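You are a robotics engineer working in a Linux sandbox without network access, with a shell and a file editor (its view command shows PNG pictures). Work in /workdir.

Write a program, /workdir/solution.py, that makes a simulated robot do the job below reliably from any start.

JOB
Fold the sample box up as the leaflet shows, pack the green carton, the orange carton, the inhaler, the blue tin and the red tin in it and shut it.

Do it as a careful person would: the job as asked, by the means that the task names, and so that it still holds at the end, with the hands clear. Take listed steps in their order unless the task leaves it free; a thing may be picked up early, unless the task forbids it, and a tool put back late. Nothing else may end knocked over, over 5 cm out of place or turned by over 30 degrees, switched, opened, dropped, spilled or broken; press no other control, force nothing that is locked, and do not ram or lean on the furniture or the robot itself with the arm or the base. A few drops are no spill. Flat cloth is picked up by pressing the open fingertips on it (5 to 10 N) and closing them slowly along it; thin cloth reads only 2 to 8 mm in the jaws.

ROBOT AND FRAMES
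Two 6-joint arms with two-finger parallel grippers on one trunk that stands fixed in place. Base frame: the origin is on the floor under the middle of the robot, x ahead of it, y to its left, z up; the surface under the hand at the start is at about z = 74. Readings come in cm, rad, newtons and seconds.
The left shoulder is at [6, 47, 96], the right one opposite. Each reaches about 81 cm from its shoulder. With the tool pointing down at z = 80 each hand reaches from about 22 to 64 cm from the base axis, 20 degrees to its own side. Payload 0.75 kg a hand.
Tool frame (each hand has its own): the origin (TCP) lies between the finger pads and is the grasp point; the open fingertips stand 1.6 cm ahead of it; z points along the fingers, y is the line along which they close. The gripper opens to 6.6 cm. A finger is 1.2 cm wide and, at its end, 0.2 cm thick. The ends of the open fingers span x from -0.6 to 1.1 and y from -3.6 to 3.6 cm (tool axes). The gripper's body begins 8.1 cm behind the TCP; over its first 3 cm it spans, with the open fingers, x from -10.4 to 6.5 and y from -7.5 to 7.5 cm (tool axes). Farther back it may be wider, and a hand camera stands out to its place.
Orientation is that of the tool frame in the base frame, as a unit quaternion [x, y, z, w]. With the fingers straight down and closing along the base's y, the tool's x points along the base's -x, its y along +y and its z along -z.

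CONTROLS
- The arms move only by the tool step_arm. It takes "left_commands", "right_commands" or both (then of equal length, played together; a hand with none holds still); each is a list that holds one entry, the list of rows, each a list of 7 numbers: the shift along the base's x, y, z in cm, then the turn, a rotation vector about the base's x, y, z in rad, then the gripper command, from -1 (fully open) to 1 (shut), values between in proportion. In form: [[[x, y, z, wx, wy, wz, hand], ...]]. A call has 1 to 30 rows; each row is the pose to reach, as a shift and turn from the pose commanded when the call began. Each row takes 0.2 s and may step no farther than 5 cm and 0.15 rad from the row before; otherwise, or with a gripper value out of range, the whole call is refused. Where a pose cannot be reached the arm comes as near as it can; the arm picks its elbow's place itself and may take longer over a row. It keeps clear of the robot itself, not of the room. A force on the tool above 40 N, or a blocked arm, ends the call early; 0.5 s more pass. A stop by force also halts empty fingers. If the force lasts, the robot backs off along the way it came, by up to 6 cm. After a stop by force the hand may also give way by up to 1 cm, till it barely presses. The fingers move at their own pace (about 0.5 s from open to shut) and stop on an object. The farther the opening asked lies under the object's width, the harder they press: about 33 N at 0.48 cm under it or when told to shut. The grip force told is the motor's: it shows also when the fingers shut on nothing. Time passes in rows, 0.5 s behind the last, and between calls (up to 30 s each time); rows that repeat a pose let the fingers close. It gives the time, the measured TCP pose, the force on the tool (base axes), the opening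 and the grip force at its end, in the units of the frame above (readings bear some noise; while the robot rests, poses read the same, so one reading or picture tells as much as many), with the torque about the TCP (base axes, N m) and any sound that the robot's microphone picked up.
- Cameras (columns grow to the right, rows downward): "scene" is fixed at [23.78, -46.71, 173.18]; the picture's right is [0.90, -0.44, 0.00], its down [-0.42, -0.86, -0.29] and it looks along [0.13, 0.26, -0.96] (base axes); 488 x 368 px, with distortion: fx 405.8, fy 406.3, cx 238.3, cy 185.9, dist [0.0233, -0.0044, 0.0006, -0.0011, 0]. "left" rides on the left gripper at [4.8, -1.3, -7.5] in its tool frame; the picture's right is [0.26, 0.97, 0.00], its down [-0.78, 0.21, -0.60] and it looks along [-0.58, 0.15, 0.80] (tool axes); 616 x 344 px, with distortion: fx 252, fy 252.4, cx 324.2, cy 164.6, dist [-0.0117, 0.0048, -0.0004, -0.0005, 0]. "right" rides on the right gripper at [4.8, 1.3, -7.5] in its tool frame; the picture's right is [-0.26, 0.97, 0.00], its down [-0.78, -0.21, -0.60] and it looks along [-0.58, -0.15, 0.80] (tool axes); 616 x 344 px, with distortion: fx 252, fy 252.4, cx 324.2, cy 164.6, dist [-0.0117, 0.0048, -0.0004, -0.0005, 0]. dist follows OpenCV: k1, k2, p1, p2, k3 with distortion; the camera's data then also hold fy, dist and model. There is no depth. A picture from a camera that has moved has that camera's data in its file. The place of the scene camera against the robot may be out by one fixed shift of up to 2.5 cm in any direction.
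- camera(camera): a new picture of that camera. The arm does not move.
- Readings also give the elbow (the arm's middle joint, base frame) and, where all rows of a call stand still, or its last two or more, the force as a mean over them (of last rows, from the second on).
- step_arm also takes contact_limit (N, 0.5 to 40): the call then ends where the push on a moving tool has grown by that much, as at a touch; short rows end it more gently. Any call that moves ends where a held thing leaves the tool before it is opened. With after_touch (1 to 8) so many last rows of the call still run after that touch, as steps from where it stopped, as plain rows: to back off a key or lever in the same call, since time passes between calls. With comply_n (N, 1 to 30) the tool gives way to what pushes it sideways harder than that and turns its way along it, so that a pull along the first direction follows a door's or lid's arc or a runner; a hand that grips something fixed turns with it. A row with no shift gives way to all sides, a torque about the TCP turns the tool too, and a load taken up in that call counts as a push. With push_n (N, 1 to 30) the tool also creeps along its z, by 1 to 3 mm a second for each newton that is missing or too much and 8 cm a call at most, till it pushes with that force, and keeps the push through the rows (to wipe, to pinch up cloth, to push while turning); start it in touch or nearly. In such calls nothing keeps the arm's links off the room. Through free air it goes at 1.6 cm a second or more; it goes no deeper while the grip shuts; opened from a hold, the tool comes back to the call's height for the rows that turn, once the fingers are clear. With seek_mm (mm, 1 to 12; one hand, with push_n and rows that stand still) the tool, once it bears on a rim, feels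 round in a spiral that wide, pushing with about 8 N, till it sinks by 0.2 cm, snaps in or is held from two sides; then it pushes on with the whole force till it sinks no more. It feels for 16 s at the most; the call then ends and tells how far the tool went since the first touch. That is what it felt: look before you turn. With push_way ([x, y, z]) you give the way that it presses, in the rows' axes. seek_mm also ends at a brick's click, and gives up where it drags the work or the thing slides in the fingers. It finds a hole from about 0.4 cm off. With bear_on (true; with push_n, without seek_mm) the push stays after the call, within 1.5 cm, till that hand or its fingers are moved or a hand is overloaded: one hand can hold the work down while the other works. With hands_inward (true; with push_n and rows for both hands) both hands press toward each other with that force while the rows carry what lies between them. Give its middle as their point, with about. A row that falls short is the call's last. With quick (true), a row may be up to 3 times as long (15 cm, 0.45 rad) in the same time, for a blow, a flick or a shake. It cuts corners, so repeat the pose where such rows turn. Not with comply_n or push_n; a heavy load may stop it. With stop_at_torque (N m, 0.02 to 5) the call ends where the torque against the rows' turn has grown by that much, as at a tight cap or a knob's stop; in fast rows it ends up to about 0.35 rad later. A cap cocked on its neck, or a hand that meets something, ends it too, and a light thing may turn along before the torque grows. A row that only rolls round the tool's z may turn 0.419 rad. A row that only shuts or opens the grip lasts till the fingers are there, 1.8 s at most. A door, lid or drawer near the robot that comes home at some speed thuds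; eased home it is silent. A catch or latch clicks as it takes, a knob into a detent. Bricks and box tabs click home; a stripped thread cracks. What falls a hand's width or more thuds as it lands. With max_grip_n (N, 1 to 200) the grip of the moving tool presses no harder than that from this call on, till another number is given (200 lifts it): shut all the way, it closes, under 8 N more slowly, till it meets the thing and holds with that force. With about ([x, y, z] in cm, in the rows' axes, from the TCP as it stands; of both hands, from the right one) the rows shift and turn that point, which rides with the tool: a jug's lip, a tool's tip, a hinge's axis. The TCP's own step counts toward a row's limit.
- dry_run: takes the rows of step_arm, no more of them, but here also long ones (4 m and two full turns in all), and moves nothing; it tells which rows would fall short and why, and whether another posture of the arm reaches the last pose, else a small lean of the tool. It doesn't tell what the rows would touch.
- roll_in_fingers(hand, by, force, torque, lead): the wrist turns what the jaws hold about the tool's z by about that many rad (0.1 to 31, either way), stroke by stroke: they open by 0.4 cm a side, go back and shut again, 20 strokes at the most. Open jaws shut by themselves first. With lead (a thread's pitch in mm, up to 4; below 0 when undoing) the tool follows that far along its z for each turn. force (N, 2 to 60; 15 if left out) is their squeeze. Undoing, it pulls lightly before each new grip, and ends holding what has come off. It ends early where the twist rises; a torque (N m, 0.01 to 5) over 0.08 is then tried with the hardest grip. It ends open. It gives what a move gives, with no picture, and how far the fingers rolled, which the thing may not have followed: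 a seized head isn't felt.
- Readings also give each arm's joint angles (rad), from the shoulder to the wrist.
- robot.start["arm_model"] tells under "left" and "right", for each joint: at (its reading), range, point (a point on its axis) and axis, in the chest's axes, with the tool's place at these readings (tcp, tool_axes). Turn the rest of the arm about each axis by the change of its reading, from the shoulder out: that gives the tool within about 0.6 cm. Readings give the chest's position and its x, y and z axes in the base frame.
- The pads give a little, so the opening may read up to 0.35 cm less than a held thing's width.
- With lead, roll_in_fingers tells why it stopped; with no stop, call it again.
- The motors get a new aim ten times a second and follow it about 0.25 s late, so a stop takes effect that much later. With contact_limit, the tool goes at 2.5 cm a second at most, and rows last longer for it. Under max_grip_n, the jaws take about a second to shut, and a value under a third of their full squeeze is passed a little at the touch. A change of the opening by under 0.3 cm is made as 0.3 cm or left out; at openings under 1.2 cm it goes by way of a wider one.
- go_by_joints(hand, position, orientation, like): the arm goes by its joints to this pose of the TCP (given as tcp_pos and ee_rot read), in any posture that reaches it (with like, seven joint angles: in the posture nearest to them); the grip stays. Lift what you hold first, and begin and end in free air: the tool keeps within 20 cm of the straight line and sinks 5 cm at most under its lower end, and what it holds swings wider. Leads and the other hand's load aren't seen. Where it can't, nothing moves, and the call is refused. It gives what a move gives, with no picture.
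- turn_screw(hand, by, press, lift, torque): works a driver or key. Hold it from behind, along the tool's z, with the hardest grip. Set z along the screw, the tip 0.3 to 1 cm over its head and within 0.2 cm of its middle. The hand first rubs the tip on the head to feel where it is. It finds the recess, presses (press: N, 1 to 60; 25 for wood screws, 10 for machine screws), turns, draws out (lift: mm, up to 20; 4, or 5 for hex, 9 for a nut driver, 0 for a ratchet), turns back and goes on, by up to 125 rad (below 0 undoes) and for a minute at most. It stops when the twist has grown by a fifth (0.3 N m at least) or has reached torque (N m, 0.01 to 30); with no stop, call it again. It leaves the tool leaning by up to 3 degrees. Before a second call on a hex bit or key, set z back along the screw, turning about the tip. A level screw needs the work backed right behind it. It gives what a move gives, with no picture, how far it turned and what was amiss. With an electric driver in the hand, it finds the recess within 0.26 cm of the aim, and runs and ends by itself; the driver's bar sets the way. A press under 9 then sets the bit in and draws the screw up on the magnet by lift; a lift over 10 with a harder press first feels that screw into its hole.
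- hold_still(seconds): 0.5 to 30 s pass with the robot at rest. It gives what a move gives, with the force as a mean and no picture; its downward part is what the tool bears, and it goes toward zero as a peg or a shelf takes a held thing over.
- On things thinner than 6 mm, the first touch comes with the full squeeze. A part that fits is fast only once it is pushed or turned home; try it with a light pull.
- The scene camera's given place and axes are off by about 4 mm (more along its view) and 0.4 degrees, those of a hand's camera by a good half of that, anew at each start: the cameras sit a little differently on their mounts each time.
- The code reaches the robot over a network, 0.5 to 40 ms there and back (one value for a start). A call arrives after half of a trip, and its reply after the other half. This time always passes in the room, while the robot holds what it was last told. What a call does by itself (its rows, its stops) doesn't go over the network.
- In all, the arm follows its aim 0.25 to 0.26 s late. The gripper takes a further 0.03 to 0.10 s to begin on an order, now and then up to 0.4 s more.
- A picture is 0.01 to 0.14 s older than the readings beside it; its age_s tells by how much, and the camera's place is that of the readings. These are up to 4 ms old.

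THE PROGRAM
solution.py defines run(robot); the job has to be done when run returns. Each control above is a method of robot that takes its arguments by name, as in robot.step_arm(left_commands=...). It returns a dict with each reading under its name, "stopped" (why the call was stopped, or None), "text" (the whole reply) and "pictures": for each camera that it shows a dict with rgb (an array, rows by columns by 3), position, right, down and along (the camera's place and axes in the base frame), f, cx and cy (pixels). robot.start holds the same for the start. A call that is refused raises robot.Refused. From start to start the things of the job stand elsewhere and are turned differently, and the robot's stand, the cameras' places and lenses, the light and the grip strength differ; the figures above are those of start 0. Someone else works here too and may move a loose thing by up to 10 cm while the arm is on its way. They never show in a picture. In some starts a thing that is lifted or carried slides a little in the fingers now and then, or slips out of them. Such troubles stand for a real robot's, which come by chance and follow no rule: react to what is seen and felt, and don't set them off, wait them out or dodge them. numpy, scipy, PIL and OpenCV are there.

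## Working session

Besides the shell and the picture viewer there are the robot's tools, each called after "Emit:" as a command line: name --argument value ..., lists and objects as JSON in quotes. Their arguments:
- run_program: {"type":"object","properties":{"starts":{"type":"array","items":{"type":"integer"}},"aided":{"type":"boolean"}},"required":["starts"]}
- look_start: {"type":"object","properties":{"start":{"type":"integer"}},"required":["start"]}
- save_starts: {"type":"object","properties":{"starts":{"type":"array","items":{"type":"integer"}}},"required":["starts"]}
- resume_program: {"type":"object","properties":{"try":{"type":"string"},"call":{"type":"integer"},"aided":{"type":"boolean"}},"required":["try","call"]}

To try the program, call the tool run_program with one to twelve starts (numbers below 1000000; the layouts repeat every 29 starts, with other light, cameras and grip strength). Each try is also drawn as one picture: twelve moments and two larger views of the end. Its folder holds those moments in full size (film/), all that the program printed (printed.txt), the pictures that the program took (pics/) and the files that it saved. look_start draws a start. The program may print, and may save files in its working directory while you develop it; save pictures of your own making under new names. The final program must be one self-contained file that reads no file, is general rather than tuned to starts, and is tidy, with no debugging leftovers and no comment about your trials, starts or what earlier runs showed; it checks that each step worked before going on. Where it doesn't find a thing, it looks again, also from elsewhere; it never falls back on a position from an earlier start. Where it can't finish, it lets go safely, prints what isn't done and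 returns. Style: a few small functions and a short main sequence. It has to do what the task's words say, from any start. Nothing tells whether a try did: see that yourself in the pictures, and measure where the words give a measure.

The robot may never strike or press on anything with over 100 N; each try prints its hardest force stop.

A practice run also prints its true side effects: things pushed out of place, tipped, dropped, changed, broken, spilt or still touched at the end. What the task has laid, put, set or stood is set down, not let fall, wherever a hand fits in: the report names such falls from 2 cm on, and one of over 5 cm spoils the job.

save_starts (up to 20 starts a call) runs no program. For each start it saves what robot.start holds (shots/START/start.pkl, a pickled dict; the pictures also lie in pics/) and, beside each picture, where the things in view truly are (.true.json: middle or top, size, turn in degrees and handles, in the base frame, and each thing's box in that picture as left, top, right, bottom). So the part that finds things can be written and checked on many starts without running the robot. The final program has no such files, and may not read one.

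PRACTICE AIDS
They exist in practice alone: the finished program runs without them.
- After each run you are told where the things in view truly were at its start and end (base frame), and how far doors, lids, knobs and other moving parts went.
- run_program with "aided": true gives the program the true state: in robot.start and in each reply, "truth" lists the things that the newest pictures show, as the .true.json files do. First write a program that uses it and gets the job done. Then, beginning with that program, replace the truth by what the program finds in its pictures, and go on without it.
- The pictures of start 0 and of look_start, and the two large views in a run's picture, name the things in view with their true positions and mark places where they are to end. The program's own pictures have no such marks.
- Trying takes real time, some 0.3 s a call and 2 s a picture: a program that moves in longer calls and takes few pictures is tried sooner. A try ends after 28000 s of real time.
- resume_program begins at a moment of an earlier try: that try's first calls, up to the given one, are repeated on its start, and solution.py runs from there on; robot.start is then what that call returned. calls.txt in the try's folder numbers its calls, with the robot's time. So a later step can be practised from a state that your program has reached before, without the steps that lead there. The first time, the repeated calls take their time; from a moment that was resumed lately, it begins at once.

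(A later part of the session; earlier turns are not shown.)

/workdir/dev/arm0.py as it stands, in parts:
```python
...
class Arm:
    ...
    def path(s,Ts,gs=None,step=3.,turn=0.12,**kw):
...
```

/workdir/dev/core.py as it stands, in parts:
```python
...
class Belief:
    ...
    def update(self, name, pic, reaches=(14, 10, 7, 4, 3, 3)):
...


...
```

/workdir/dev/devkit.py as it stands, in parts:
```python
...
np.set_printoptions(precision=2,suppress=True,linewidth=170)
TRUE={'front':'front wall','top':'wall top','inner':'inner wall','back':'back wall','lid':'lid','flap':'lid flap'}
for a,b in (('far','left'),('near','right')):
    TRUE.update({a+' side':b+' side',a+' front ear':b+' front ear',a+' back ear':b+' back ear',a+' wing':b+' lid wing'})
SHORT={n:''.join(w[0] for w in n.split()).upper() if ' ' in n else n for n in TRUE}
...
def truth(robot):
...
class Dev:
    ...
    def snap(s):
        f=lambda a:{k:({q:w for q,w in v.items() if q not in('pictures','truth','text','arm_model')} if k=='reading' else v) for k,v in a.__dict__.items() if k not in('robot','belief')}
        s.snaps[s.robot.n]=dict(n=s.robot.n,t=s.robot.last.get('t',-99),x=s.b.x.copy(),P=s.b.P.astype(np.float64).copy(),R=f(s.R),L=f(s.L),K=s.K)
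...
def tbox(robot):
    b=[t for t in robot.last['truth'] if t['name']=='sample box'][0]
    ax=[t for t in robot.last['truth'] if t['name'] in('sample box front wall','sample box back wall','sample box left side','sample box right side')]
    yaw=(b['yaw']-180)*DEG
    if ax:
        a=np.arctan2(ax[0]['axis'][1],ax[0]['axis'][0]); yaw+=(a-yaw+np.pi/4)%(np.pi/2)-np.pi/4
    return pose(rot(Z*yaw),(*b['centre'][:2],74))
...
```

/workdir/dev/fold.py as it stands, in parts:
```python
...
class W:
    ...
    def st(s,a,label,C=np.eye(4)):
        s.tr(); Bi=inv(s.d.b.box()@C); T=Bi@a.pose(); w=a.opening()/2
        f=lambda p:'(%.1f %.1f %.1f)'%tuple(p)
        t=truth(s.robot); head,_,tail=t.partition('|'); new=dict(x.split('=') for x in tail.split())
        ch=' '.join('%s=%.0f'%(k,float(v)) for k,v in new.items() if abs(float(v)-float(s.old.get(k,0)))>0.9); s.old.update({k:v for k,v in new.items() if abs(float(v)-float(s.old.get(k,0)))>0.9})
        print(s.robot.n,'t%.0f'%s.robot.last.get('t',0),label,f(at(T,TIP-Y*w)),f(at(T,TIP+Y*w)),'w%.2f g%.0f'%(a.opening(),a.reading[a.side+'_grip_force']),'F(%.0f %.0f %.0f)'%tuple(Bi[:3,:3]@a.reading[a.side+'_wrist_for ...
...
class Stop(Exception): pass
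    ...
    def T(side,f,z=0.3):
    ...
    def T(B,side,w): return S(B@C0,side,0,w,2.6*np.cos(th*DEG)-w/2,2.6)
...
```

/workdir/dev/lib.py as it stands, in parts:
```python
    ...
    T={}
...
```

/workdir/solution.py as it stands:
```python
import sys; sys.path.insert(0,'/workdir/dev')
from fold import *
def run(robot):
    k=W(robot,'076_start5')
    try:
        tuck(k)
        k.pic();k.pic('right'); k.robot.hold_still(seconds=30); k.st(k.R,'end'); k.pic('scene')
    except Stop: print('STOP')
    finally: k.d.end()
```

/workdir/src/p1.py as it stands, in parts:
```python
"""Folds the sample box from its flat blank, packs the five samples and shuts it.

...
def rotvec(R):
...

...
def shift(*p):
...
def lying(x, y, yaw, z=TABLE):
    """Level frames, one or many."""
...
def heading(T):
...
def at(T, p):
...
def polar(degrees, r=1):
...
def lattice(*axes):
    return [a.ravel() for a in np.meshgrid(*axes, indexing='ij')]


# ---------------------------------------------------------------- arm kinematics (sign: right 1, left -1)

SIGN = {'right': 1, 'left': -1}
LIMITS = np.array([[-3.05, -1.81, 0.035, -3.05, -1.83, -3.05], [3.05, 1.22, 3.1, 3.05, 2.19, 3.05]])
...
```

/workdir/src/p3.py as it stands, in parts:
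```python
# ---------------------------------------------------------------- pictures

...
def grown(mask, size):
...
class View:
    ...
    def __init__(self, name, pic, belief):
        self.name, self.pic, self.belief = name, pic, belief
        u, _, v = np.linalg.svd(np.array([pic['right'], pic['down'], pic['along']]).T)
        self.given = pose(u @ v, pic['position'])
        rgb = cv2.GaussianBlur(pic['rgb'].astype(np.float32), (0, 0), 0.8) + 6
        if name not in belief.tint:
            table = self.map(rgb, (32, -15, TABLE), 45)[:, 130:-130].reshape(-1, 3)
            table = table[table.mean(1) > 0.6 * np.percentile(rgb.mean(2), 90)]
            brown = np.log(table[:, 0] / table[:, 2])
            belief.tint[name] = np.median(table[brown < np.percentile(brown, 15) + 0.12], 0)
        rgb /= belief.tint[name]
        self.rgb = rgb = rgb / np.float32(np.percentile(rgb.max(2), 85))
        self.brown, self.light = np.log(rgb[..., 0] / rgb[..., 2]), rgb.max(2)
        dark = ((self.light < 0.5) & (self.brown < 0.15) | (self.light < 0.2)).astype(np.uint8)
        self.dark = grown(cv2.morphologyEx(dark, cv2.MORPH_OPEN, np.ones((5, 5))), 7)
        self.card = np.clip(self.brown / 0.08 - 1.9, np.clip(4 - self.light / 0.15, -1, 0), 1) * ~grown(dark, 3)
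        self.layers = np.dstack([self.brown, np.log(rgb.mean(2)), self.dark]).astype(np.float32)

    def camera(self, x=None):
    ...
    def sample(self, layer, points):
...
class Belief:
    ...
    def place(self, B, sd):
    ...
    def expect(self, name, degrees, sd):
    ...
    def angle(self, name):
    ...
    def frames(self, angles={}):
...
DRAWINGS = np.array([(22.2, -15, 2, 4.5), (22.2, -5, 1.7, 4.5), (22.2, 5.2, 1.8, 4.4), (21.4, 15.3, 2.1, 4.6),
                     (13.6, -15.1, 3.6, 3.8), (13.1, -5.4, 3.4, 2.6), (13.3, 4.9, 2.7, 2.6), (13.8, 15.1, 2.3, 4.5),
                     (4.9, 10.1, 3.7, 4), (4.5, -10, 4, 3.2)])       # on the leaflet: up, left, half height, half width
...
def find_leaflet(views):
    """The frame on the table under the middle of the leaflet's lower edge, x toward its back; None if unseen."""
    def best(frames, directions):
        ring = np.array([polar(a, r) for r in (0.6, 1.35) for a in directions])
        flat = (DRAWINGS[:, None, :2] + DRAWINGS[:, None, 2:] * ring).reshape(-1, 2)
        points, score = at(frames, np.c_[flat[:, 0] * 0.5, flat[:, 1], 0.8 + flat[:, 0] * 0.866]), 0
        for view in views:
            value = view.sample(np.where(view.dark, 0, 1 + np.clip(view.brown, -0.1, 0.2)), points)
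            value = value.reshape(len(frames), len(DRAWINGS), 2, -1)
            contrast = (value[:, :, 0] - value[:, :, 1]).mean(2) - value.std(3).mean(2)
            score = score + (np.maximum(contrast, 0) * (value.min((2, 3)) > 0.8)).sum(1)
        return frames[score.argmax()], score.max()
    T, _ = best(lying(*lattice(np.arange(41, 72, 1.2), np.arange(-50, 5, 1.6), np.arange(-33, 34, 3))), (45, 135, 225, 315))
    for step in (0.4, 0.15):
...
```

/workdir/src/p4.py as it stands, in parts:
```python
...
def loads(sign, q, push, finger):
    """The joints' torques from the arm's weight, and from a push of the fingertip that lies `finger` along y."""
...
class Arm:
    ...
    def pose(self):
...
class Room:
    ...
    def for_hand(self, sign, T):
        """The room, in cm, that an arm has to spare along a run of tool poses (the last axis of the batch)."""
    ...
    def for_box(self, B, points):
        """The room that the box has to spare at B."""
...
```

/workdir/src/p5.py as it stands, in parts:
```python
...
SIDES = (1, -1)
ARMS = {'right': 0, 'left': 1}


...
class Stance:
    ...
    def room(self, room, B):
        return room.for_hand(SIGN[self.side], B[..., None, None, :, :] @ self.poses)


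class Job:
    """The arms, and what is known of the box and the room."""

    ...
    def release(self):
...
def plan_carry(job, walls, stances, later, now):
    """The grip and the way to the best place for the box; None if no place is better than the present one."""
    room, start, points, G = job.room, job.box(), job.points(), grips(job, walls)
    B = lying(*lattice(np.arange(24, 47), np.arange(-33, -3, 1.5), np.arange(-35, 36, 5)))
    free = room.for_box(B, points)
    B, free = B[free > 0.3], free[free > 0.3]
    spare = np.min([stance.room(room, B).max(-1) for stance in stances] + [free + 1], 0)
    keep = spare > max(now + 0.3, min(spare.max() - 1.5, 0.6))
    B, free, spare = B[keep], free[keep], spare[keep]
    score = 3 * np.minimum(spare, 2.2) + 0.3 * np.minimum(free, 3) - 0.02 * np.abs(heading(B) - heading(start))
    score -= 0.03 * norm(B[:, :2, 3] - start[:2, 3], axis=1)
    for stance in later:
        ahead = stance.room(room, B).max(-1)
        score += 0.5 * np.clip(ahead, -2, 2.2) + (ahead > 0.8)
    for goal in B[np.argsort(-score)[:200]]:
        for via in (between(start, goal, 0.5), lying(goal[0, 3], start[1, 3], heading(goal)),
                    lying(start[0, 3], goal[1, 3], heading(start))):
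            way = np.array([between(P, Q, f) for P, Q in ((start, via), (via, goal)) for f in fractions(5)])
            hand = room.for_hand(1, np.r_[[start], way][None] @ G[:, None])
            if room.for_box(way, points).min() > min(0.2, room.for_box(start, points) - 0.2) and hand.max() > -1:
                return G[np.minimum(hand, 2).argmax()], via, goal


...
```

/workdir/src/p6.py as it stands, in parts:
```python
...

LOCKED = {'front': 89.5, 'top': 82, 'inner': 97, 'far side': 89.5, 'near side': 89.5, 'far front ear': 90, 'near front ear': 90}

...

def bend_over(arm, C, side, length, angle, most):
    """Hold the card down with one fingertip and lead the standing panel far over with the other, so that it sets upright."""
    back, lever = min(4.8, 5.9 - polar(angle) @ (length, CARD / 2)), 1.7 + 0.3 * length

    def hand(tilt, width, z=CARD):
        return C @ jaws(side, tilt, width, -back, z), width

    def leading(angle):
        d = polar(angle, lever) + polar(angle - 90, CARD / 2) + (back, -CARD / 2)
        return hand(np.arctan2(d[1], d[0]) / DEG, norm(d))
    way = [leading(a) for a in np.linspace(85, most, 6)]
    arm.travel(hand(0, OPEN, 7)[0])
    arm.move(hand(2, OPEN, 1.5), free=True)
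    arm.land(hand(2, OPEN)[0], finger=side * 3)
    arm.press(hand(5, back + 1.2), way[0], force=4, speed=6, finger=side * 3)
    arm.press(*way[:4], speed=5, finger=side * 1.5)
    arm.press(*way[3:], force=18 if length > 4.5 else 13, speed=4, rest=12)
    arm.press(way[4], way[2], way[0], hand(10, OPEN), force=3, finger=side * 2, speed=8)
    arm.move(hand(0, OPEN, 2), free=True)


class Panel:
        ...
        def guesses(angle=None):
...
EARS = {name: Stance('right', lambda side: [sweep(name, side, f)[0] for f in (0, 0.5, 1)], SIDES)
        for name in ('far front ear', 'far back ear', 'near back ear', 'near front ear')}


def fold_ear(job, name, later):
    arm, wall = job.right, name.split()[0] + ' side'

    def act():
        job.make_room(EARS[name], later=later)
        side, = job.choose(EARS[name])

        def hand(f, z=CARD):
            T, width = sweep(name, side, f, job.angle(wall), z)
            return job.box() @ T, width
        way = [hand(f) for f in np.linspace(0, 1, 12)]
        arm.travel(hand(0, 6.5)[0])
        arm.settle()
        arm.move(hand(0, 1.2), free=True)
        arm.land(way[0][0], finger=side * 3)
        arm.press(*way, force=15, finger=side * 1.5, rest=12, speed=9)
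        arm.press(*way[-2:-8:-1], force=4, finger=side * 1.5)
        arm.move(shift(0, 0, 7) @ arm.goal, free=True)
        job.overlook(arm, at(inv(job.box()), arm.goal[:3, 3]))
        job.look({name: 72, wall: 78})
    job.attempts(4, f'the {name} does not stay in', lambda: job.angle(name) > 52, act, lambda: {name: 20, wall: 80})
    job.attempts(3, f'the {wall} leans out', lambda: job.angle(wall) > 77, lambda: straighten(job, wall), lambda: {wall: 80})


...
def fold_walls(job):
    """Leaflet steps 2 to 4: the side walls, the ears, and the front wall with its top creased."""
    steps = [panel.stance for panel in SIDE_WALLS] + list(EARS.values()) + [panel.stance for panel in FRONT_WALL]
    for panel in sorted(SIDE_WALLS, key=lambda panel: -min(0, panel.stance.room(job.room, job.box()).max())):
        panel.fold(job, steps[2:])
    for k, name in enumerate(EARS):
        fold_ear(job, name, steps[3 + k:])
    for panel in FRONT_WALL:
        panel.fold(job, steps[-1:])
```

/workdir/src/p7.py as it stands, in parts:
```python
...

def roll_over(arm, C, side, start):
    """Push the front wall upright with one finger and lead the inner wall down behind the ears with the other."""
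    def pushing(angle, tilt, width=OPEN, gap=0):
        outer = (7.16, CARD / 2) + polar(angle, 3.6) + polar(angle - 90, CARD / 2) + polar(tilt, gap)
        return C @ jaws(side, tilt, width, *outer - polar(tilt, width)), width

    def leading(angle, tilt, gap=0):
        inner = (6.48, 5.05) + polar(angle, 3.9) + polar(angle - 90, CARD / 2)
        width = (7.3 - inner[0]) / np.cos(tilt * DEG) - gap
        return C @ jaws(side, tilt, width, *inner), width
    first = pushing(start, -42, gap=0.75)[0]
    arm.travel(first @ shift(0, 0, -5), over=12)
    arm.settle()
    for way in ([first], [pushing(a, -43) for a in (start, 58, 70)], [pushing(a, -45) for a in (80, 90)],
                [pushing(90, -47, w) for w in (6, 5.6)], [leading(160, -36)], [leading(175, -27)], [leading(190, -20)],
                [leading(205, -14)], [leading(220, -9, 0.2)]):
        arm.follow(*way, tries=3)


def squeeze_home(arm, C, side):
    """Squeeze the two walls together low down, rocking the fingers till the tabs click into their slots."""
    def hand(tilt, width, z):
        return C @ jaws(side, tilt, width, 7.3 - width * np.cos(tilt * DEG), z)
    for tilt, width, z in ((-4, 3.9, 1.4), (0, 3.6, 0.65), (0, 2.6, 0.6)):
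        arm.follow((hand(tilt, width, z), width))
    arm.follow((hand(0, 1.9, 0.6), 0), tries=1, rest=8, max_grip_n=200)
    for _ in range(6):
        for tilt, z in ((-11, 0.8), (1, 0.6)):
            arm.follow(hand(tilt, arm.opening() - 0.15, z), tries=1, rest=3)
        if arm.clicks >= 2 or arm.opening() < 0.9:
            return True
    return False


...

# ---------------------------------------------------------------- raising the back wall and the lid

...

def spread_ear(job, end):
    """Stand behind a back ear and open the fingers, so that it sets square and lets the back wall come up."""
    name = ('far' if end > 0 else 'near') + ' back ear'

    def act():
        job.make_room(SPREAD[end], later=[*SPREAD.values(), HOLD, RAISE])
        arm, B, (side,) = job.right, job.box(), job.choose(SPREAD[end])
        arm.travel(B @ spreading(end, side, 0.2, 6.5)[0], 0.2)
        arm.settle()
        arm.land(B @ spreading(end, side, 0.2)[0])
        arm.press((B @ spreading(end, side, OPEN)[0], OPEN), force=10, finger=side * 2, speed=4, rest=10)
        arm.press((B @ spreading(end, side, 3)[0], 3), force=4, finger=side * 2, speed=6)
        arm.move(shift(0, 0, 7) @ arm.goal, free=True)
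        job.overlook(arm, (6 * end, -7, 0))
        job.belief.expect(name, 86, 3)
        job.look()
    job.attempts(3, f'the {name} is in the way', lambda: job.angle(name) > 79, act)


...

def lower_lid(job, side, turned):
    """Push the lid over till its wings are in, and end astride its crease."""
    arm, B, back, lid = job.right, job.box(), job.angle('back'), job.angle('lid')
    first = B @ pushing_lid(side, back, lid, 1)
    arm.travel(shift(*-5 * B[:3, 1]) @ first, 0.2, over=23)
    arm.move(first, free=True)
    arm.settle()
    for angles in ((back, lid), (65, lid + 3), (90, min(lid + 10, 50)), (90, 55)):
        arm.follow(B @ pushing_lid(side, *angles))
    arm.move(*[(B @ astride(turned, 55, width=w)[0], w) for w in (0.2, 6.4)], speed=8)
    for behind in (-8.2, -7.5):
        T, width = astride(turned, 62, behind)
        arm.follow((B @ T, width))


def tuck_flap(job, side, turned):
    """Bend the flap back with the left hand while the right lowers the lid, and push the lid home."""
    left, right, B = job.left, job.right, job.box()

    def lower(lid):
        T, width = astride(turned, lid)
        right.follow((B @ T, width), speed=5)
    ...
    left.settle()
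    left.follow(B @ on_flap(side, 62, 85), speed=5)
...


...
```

```bash
cd /workdir; cat > dev/harness.py <<'E'


# ================================================================ DEV HARNESS
import pickle, time, sys, os, traceback, copy, resource
np.set_printoptions(precision=2, suppress=True, linewidth=170)
TRUE = {'front': 'front wall', 'top': 'wall top', 'inner': 'inner wall', 'back': 'back wall', 'lid': 'lid', 'flap': 'lid flap'}
for _a, _b in (('far', 'left'), ('near', 'right')):
    TRUE.update({_a + ' side': _b + ' side', _a + ' front ear': _b + ' front ear', _a + ' back ear': _b + ' back ear', _a + ' wing': _b + ' lid wing'})
SHORT = {n: ''.join(w[0] for w in n.split()).upper() if ' ' in n else n for n in TRUE}
LOG = None


def log(*a):
    print(*a, file=LOG, flush=True)


def xyw(T):
    return '(%.1f %.1f %.1f)' % (T[0, 3], T[1, 3], heading(T))


class Proxy:
    def __init__(s, robot):
        s._r, s.start, s.Refused, s.t, s.truth, s.pics = robot, robot.start, robot.Refused, robot.start.get('t', 0), {}, []
        s.calls, s.fresh = open('calls.pkl', 'wb'), {}
        s.note(robot.start)

    def note(s, r):
        s.t = r.get('t', s.t)
        for t in r.get('truth') or []:
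            s.truth[t['name'].replace('sample box ', '')] = t
            s.fresh[t['name'].replace('sample box ', '')] = s.t

    def __getattr__(s, name):
        f = getattr(s._r, name)

        def call(**kw):
            r = f(**kw)
            s.note(r)
            if name == 'camera':
                p = dict(r['pictures'][kw['camera']])
                p['png'] = cv2.imencode('.png', p.pop('rgb'))[1]
                s.pics.append((kw['camera'], p))
            else:
                pickle.dump((s.t, name, kw, {k: v for k, v in r.items() if k not in ('pictures', 'truth', 'arm_model')}, brief(s), sys._getframe(2).f_code.co_name), s.calls)
                s.calls.flush()
                ex = [l[:150] for l in r['text'].split('\n') if 'reach' in l or l.startswith('heard')]
                if r.get('stopped') or ex:
                    log('   ! %.1f' % s.t, (r.get('stopped') or '')[:110], *ex, '<', ' '.join(sys._getframe(k).f_code.co_name for k in (2, 3, 4)))
            return r
        return call


def tbox(robot):
    b = robot.truth.get('sample box')
    if b:
        yaw = (b['yaw'] - 180) * DEG
        ax = [robot.truth[n] for n in ('front wall', 'back wall', 'left side', 'right side') if robot.fresh.get(n) == robot.fresh['sample box']]
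        if ax:
            yaw += (np.arctan2(ax[0]['axis'][1], ax[0]['axis'][0]) - yaw + np.pi / 4) % (np.pi / 2) - np.pi / 4
        return lying(*b['centre'][:2], yaw / DEG)


def brief(robot):
    B = tbox(robot)
    if B is None:
        return ''
    return xyw(B) + ' tilt %s ' % robot.truth['sample box']['tilt'] + ' '.join('%s=%.0f' % (SHORT[n], robot.truth[m]['now']) for n, m in TRUE.items() if m in robot.truth and abs(robot.truth[m]['now']) > 0.5)


def compare(job):
    robot, B = job.robot, tbox(job.robot)
    s = xyw(job.box())
    if B is None:
        return s + ' ' + ' '.join('%s=%.0f' % (SHORT[n], job.angle(n)) for n in TRUE if abs(job.angle(n)) > 1)
    s += ' off ' + xyw(inv(B) @ job.box())
    for n, m in TRUE.items():
        if m in robot.truth and (abs(robot.truth[m]['now']) > 1 or abs(job.angle(n)) > 1):
            d = job.angle(n) - robot.truth[m]['now']
            s += ' %s=%.0f' % (SHORT[n], robot.truth[m]['now']) + ('(%+.0f)' % d + '*' * int(abs(d) > 8) if abs(d) > 2.5 else '')
    return s


def state(job):
    d = {k: v for k, v in job.__dict__.items() if k not in ('robot', 'belief', 'room', 'right', 'left', 'angle', 'box')}
    arms = {a.side: {k: ({q: w for q, w in v.items() if q not in ('pictures', 'truth', 'text', 'arm_model')} if k == 'reading' else v)
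                     for k, v in a.__dict__.items() if k not in ('robot', 'belief')} for a in (job.right, job.left)}
    return copy.deepcopy(dict(job=d, arms=arms, belief=job.belief.__dict__, room=job.room.__dict__, t=job.robot.t, step=CURRENT[0], truth=job.robot.truth, fresh=job.robot.fresh))


def restore(job, d):
    job.__dict__.update(d['job']); job.belief.__dict__.update(d['belief']); job.room.__dict__.update(d['room'])
    job.right.__dict__.update(d['arms']['right']); job.left.__dict__.update(d['arms']['left'])


def record(job, kind, before, args):
    with open('looks.pkl', 'ab') as f:
        pickle.dump(dict(kind=kind, before=before, after=state(job), args=args, pics=job.robot.pics), f)
    job.robot.pics = []


CURRENT = [0]
_look = Job.look


def _logged_look(job, *a, **k):
    before, t0 = state(job), time.process_time()
    if CURRENT[0]:
        job.robot.pics = []
    out = _look(job, *a, **k)
    log('look %.1f' % job.robot.t, compare(job), '| %.1fs' % (time.process_time() - t0))
    if CURRENT[0]:
        record(job, 'look', before, (a, k))
    return out


Job.look = _logged_look


def _trace(name, show):
    f = globals().get(name)

    def g(*a, **k):
        log('>', name, show(*a))
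        try:
            return f(*a, **k)
        except Failed as e:
            log('  FAILED in', name, e)
            raise
    if f:
        globals()[name] = g


_trace('stroke', lambda arm, C, side, length, angle, most: 'side %d len %.1f from %.0f' % (side, length, angle))
_trace('bend_over', lambda arm, C, side, length, angle, most: 'side %d len %.1f from %.0f' % (side, length, angle))
_trace('carry', lambda job, grip, via, goal: xyw(goal))
for _n in ('fold_ear', 'straighten', 'spread_ear'):
    _trace(_n, lambda job, name, *a: name)
for _n in ('roll_over', 'squeeze_home', 'lower_lid', 'tuck_flap', 'bear_on'):
    _trace(_n, lambda *a: '')


def run(robot):
    global LOG
    LOG = open('log.txt', 'w')
    robot = Proxy(robot)
    job, first = Job(robot), 0
    if CONFIG.get('resume'):
        best = None
        with open('/workdir/runs/%s/looks.pkl' % CONFIG['resume'], 'rb') as f:
            try:
                while True:
                    d = pickle.load(f)['after']
                    if best is None or abs(d['t'] - robot.t) <= abs(best['t'] - robot.t):
                        best = d
            except EOFError:
                pass
        restore(job, best)
        robot.truth = {**best['truth'], **robot.truth}; robot.fresh = {**best['fresh'], **robot.fresh}
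        first = CONFIG.get('first', max(1, best['step']))
        log('resumed', CONFIG['resume'], best['t'], robot.t, first)
        CURRENT[0] = first
        record(job, 'resume', state(job), None)
    try:
        if 'patch' in CONFIG:
            exec(CONFIG['patch'], globals(), dict(job=job))
        for k, (name, step) in enumerate(STEPS):
            if first <= k <= CONFIG.get('last', 99):
                CURRENT[0] = k
                log('==', name, '%.0f' % robot.t)
                before = state(job)
                step(job)
                if k == 0:
                    record(job, 'survey', before, None)
                    log('leaflet', xyw(job.room.leaflet), 'board', xyw(job.room.board), 'edge', job.room.edge, 'calib', job.belief.x[:6] / DEG, job.belief.x[12:18] / DEG)
        log('DONE %.0f' % robot.t)
    except (Failed, robot.Refused) as error:
        log('STOPPED', error, '%.0f' % robot.t, traceback.format_exc().split('\n')[-4].strip()[:100])
        job.release()
    except Exception:
        log('CRASH', traceback.format_exc())
    log('cpu %.0f mem %.0f' % (time.process_time(), resource.getrusage(0).ru_maxrss / 1024))
E
cat > dev/build.py <<'E'
"""build.py final | build.py key=value ..."""
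import glob,sys
src=''.join(open(f).read() for f in sorted(glob.glob('/workdir/src/p[0-9].py')))
if sys.argv[1:]!=['final']:
    cfg={}
    for a in sys.argv[1:]:
        k,v=a.split('=',1); cfg[k]=int(v) if v.isdigit() else open(v[1:]).read() if v.startswith('@') else v
    src+=open('/workdir/dev/harness.py').read()+'\n\nCONFIG = %r\n'%cfg
compile(src,'solution.py','exec'); open('/workdir/solution.py','w').write(src); print(len(src.split('\n')),'lines')
E
cat > dev/at.py <<'E'
import sys,glob
d=glob.glob('/workdir/runs/%s*'%sys.argv[1])[0]; t=float(sys.argv[2])
L=[l.split() for l in open(d+'/calls.txt')]; c=[l for l in L if abs(float(l[1])-t)<0.11 and l[3]=='camera']
print(d.split('/')[-1],c[-3:])
E
cat > dev/mock2.py <<'E'
"""Run the survey's moves against a kinematic stand-in (pictures are the start's), to catch errors."""
import sys,os,pickle,runpy,copy; sys.path.insert(0,'/workdir/dev')
from lib import *
class Mock:
    class Refused(Exception): pass
    def __init__(s,n):
        s.start=pickle.load(open(f'/workdir/shots/{n}/start.pkl','rb')); s.r={k:v for k,v in s.start.items() if k!='pictures'}; s.n=0; s.aim={}
        for side in SIGN:
            q=np.delete(s.r[side+'_joint angles'],2); s.aim[side]=fk(SIGN[side],q-SAG*loads(SIGN[side],q,np.zeros(3),0)[0])
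    def step_arm(s,**kw):
        s.n+=1
        for side in SIGN:
            rows=kw.get(side+'_commands')
            if not rows: continue
            rows=np.array(rows[0]); assert len(rows)<=30; A=s.aim[side]; prev=np.zeros(7); bad=None
            for w in rows:
                if norm(w[:3]-prev[:3])>5 or norm(rotvec(rot(w[3:6])@rot(prev[3:6]).T))>0.15: raise s.Refused('far')
                prev=w; T=pose(rot(w[3:6])@A[:3,:3],A[:3,3]+w[:3]); q=ik(SIGN[side],T)
                if q[2]<0.3 or (q<LIMITS[0]).any() or (q>LIMITS[1]).any() or q[4]<0.15: bad=q
            if bad is not None: print('call',s.n,side,'LIMIT',bad.round(2),sys._getframe(3).f_code.co_name,sys._getframe(4).f_code.co_name)
            s.aim[side]=T; q=q+SAG*loads(SIGN[side],q,np.zeros(3),0)[0]
            s.r[side+'_joint angles']=list(np.insert(q,2,0)); s.r[side+'_gripper_width']=round(max(0.2,(1-w[6])*3.3),2)
            s.r['t']+=0.5+0.2*len(rows)
        s.r['stopped']=None; s.r['text']=''
        return copy.deepcopy(s.r)
    def camera(s,camera): return dict(s.r,pictures={camera:s.start['pictures'][camera]},text='')
n=int(sys.argv[1]); os.makedirs('/tmp/mock',exist_ok=True); m=Mock(n); os.chdir('/tmp/mock'); os.system('rm -f looks.pkl')
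G=runpy.run_path('/workdir/solution.py'); G=G['run'].__globals__
if len(sys.argv)>2:
    B,L,L2,D=pickle.load(open('/workdir/dev/lay.pkl','rb'))[n]
    def sv(job): job.belief.place(B,1); job.room.leaflet=L; job.room.board=shift(0,0,0.9)@D
    def lk(job,guesses={}):
        for k,v in guesses.items(): job.belief.expect(k,v,1)
    G['_look']=lk; G['STEPS']=(('s',sv),)+G['STEPS'][1:]
G['run'](m); os.system('cat log.txt'); print(m.n,'calls')
E
python dev/build.py last=0; python dev/mock2.py 5 | cut -c1-220; python dev/build.py; python dev/mock2.py 5 x | cut -c1-150 | grep -v ^look
```

```text
1469 lines
== find the things 0
look 55.4 (38.2 -15.2 6.7)  | 0.6s
leaflet (59.0 -27.5 4.2) board (34.8 12.5 140.0) edge 0 calib [ 0.   -0.2  -0.23 -1.23 -2.38  0.56] [0. 0. 0. 0. 0. 0.]
DONE 55
cpu 10 mem 460
18 calls
1469 lines
== s 0
leaflet (57.5 -28.7 4.4) board (43.7 19.4 -61.0) edge 0 calib [0. 0. 0. 0. 0. 0.] [0. 0. 0. 0. 0. 0.]
== fold the walls 0
> stroke side 1 len 4.9 from 0
> stroke side 1 len 4.9 from 28
> stroke side 1 len 4.9 from 56
> carry (40.0 -16.5 5.0)
> stroke side -1 len 4.9 from 0
> stroke side -1 len 4.9 from 28
> stroke side -1 len 4.9 from 56
> fold_ear far front ear
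> fold_ear far back ear
> fold_ear near back ear
> fold_ear near front ear
> stroke side -1 len 5.0 from 0
> stroke side -1 len 5.0 from 33
> bend_over side -1 len 5.0 from 66
> stroke side -1 len 5.5 from 0
> stroke side -1 len 5.0 from 28
== lock the front wall 281
> carry (33.0 -9.0 5.0)
> bear_on 
> roll_over 
> squeeze_home 
== crease the lid 348
> stroke side 1 len 4.0 from 0
> stroke side 1 len 4.0 from 28
> stroke side 1 len 4.1 from 0
> stroke side 1 len 4.1 from 28
> stroke side 1 len 4.1 from 56
> bend_over side 1 len 4.1 from 84
> carry (37.0 -7.5 5.0)
> stroke side -1 len 4.1 from 0
> stroke side -1 len 4.1 from 28
> stroke side -1 len 4.1 from 56
> bend_over side -1 len 4.1 from 84
== raise the lid 523
> spread_ear 1
> spread_ear -1
> carry (30.0 -12.0 0.0)
> bear_on 
== shut the lid 619
> lower_lid 
> tuck_flap 
DONE 674
cpu 5 mem 420
415 calls
```

```bash
cd /workdir; python - <<'E'
import re
def sub(f,a,b):
    s=open(f).read(); assert a in s,(f,a); open(f,'w').write(s.replace(a,b))
sub('src/p1.py','''    return [a.ravel() for a in np.meshgrid(*axes, indexing='ij')]
''','''    return [a.ravel() for a in np.meshgrid(*axes, indexing='ij')]


def batched(function, items):
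    return np.concatenate([function(items[k:k + 300]) for k in range(0, len(items), 300)])
''')
sub('src/p3.py','''    def best(frames, directions):
        ring = np.array([polar(a, r) for r in (0.6, 1.35) for a in directions])
        flat = (DRAWINGS[:, None, :2] + DRAWINGS[:, None, 2:] * ring).reshape(-1, 2)
        points, score = at(frames, np.c_[flat[:, 0] * 0.5, flat[:, 1], 0.8 + flat[:, 0] * 0.866]), 0
        for view in views:
            value = view.sample(np.where(view.dark, 0, 1 + np.clip(view.brown, -0.1, 0.2)), points)
            value = value.reshape(len(frames), len(DRAWINGS), 2, -1)
            contrast = (value[:, :, 0] - value[:, :, 1]).mean(2) - value.std(3).mean(2)
            score = score + (np.maximum(contrast, 0) * (value.min((2, 3)) > 0.8)).sum(1)
        return frames[score.argmax()], score.max()
''','''    layers = [np.where(view.dark, 0, 1 + np.clip(view.brown, -0.1, 0.2)) for view in views]

    def rate(frames, flat):
        points, score = at(frames, np.c_[flat[:, 0] * 0.5, flat[:, 1], 0.8 + flat[:, 0] * 0.866]), 0
        for view, layer in zip(views, layers):
            value = view.sample(layer, points).reshape(len(frames), len(DRAWINGS), 2, -1)
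            contrast = (value[:, :, 0] - value[:, :, 1]).mean(2) - value.std(3).mean(2)
            score = score + (np.maximum(contrast, 0) * (value.min((2, 3)) > 0.8)).sum(1)
        return score

    def best(frames, directions):
        ring = np.array([polar(a, r) for r in (0.6, 1.35) for a in directions])
        flat = (DRAWINGS[:, None, :2] + DRAWINGS[:, None, 2:] * ring).reshape(-1, 2)
        score = batched(lambda some: rate(some, flat), frames)
        return frames[score.argmax()], score.max()
''')
sub('src/p5.py','''        return room.for_hand(SIGN[self.side], B[..., None, None, :, :] @ self.poses)
''','''        return room.for_hand(SIGN[self.side], B[..., None, None, :, :] @ self.poses)

    def spare(self, room, places):
        return batched(lambda B: self.room(room, B).max(-1), places)
''')
sub('src/p5.py','free = room.for_box(B, points)','free = batched(lambda some: room.for_box(some, points), B)')
sub('src/p5.py','stance.room(room, B).max(-1) for stance in stances]','stance.spare(room, B) for stance in stances]')
sub('src/p5.py','ahead = stance.room(room, B).max(-1)','ahead = stance.spare(room, B)')
sub('src/p5.py',"ARMS = {'right': 0, 'left': 1}\n","")
sub('src/p3.py','''        self.rgb = rgb = rgb / np.float32(np.percentile(rgb.max(2), 85))
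        self.brown, self.light = np.log(rgb[..., 0] / rgb[..., 2]), rgb.max(2)
        dark = ((self.light < 0.5) & (self.brown < 0.15) | (self.light < 0.2)).astype(np.uint8)
        self.dark = grown(cv2.morphologyEx(dark, cv2.MORPH_OPEN, np.ones((5, 5))), 7)
        self.card = np.clip(self.brown / 0.08 - 1.9, np.clip(4 - self.light / 0.15, -1, 0), 1) * ~grown(dark, 3)
        self.layers = np.dstack([self.brown, np.log(rgb.mean(2)), self.dark]).astype(np.float32)
''','''        rgb /= np.percentile(rgb.max(2), 85)
        brown, light = np.log(rgb[..., 0] / rgb[..., 2]), rgb.max(2)
        dark = ((light < 0.5) & (brown < 0.15) | (light < 0.2)).astype(np.uint8)
        self.dark = grown(cv2.morphologyEx(dark, cv2.MORPH_OPEN, np.ones((5, 5))), 7)
        self.card = np.clip(brown / 0.08 - 1.9, np.clip(4 - light / 0.15, -1, 0), 1) * ~grown(dark, 3)
        self.layers = np.dstack([brown, np.log(rgb.mean(2)), self.dark])
        self.rgb, self.brown = rgb.astype(np.float16), self.layers[..., 0]
''')
E
python dev/build.py last=0; python dev/mock2.py 5 | cut -c1-220; python dev/build.py; python dev/mock2.py 5 x | tail -2; python dev/build.py last=0
(for i in $(seq 1 120); do echo $(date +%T) $(free -m | grep Mem) $(pgrep -c python); sleep 5; done > /tmp/mem.log 2>&1 &)
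```

```text
1481 lines
== find the things 0
look 55.4 (38.2 -15.2 6.7)  | 0.6s
leaflet (59.0 -27.5 4.2) board (34.8 12.5 140.0) edge 0 calib [ 0.   -0.2  -0.23 -1.23 -2.38  0.56] [0. 0. 0. 0. 0. 0.]
DONE 55
cpu 10 mem 232
18 calls
1481 lines
cpu 5 mem 109
415 calls
1481 lines
```

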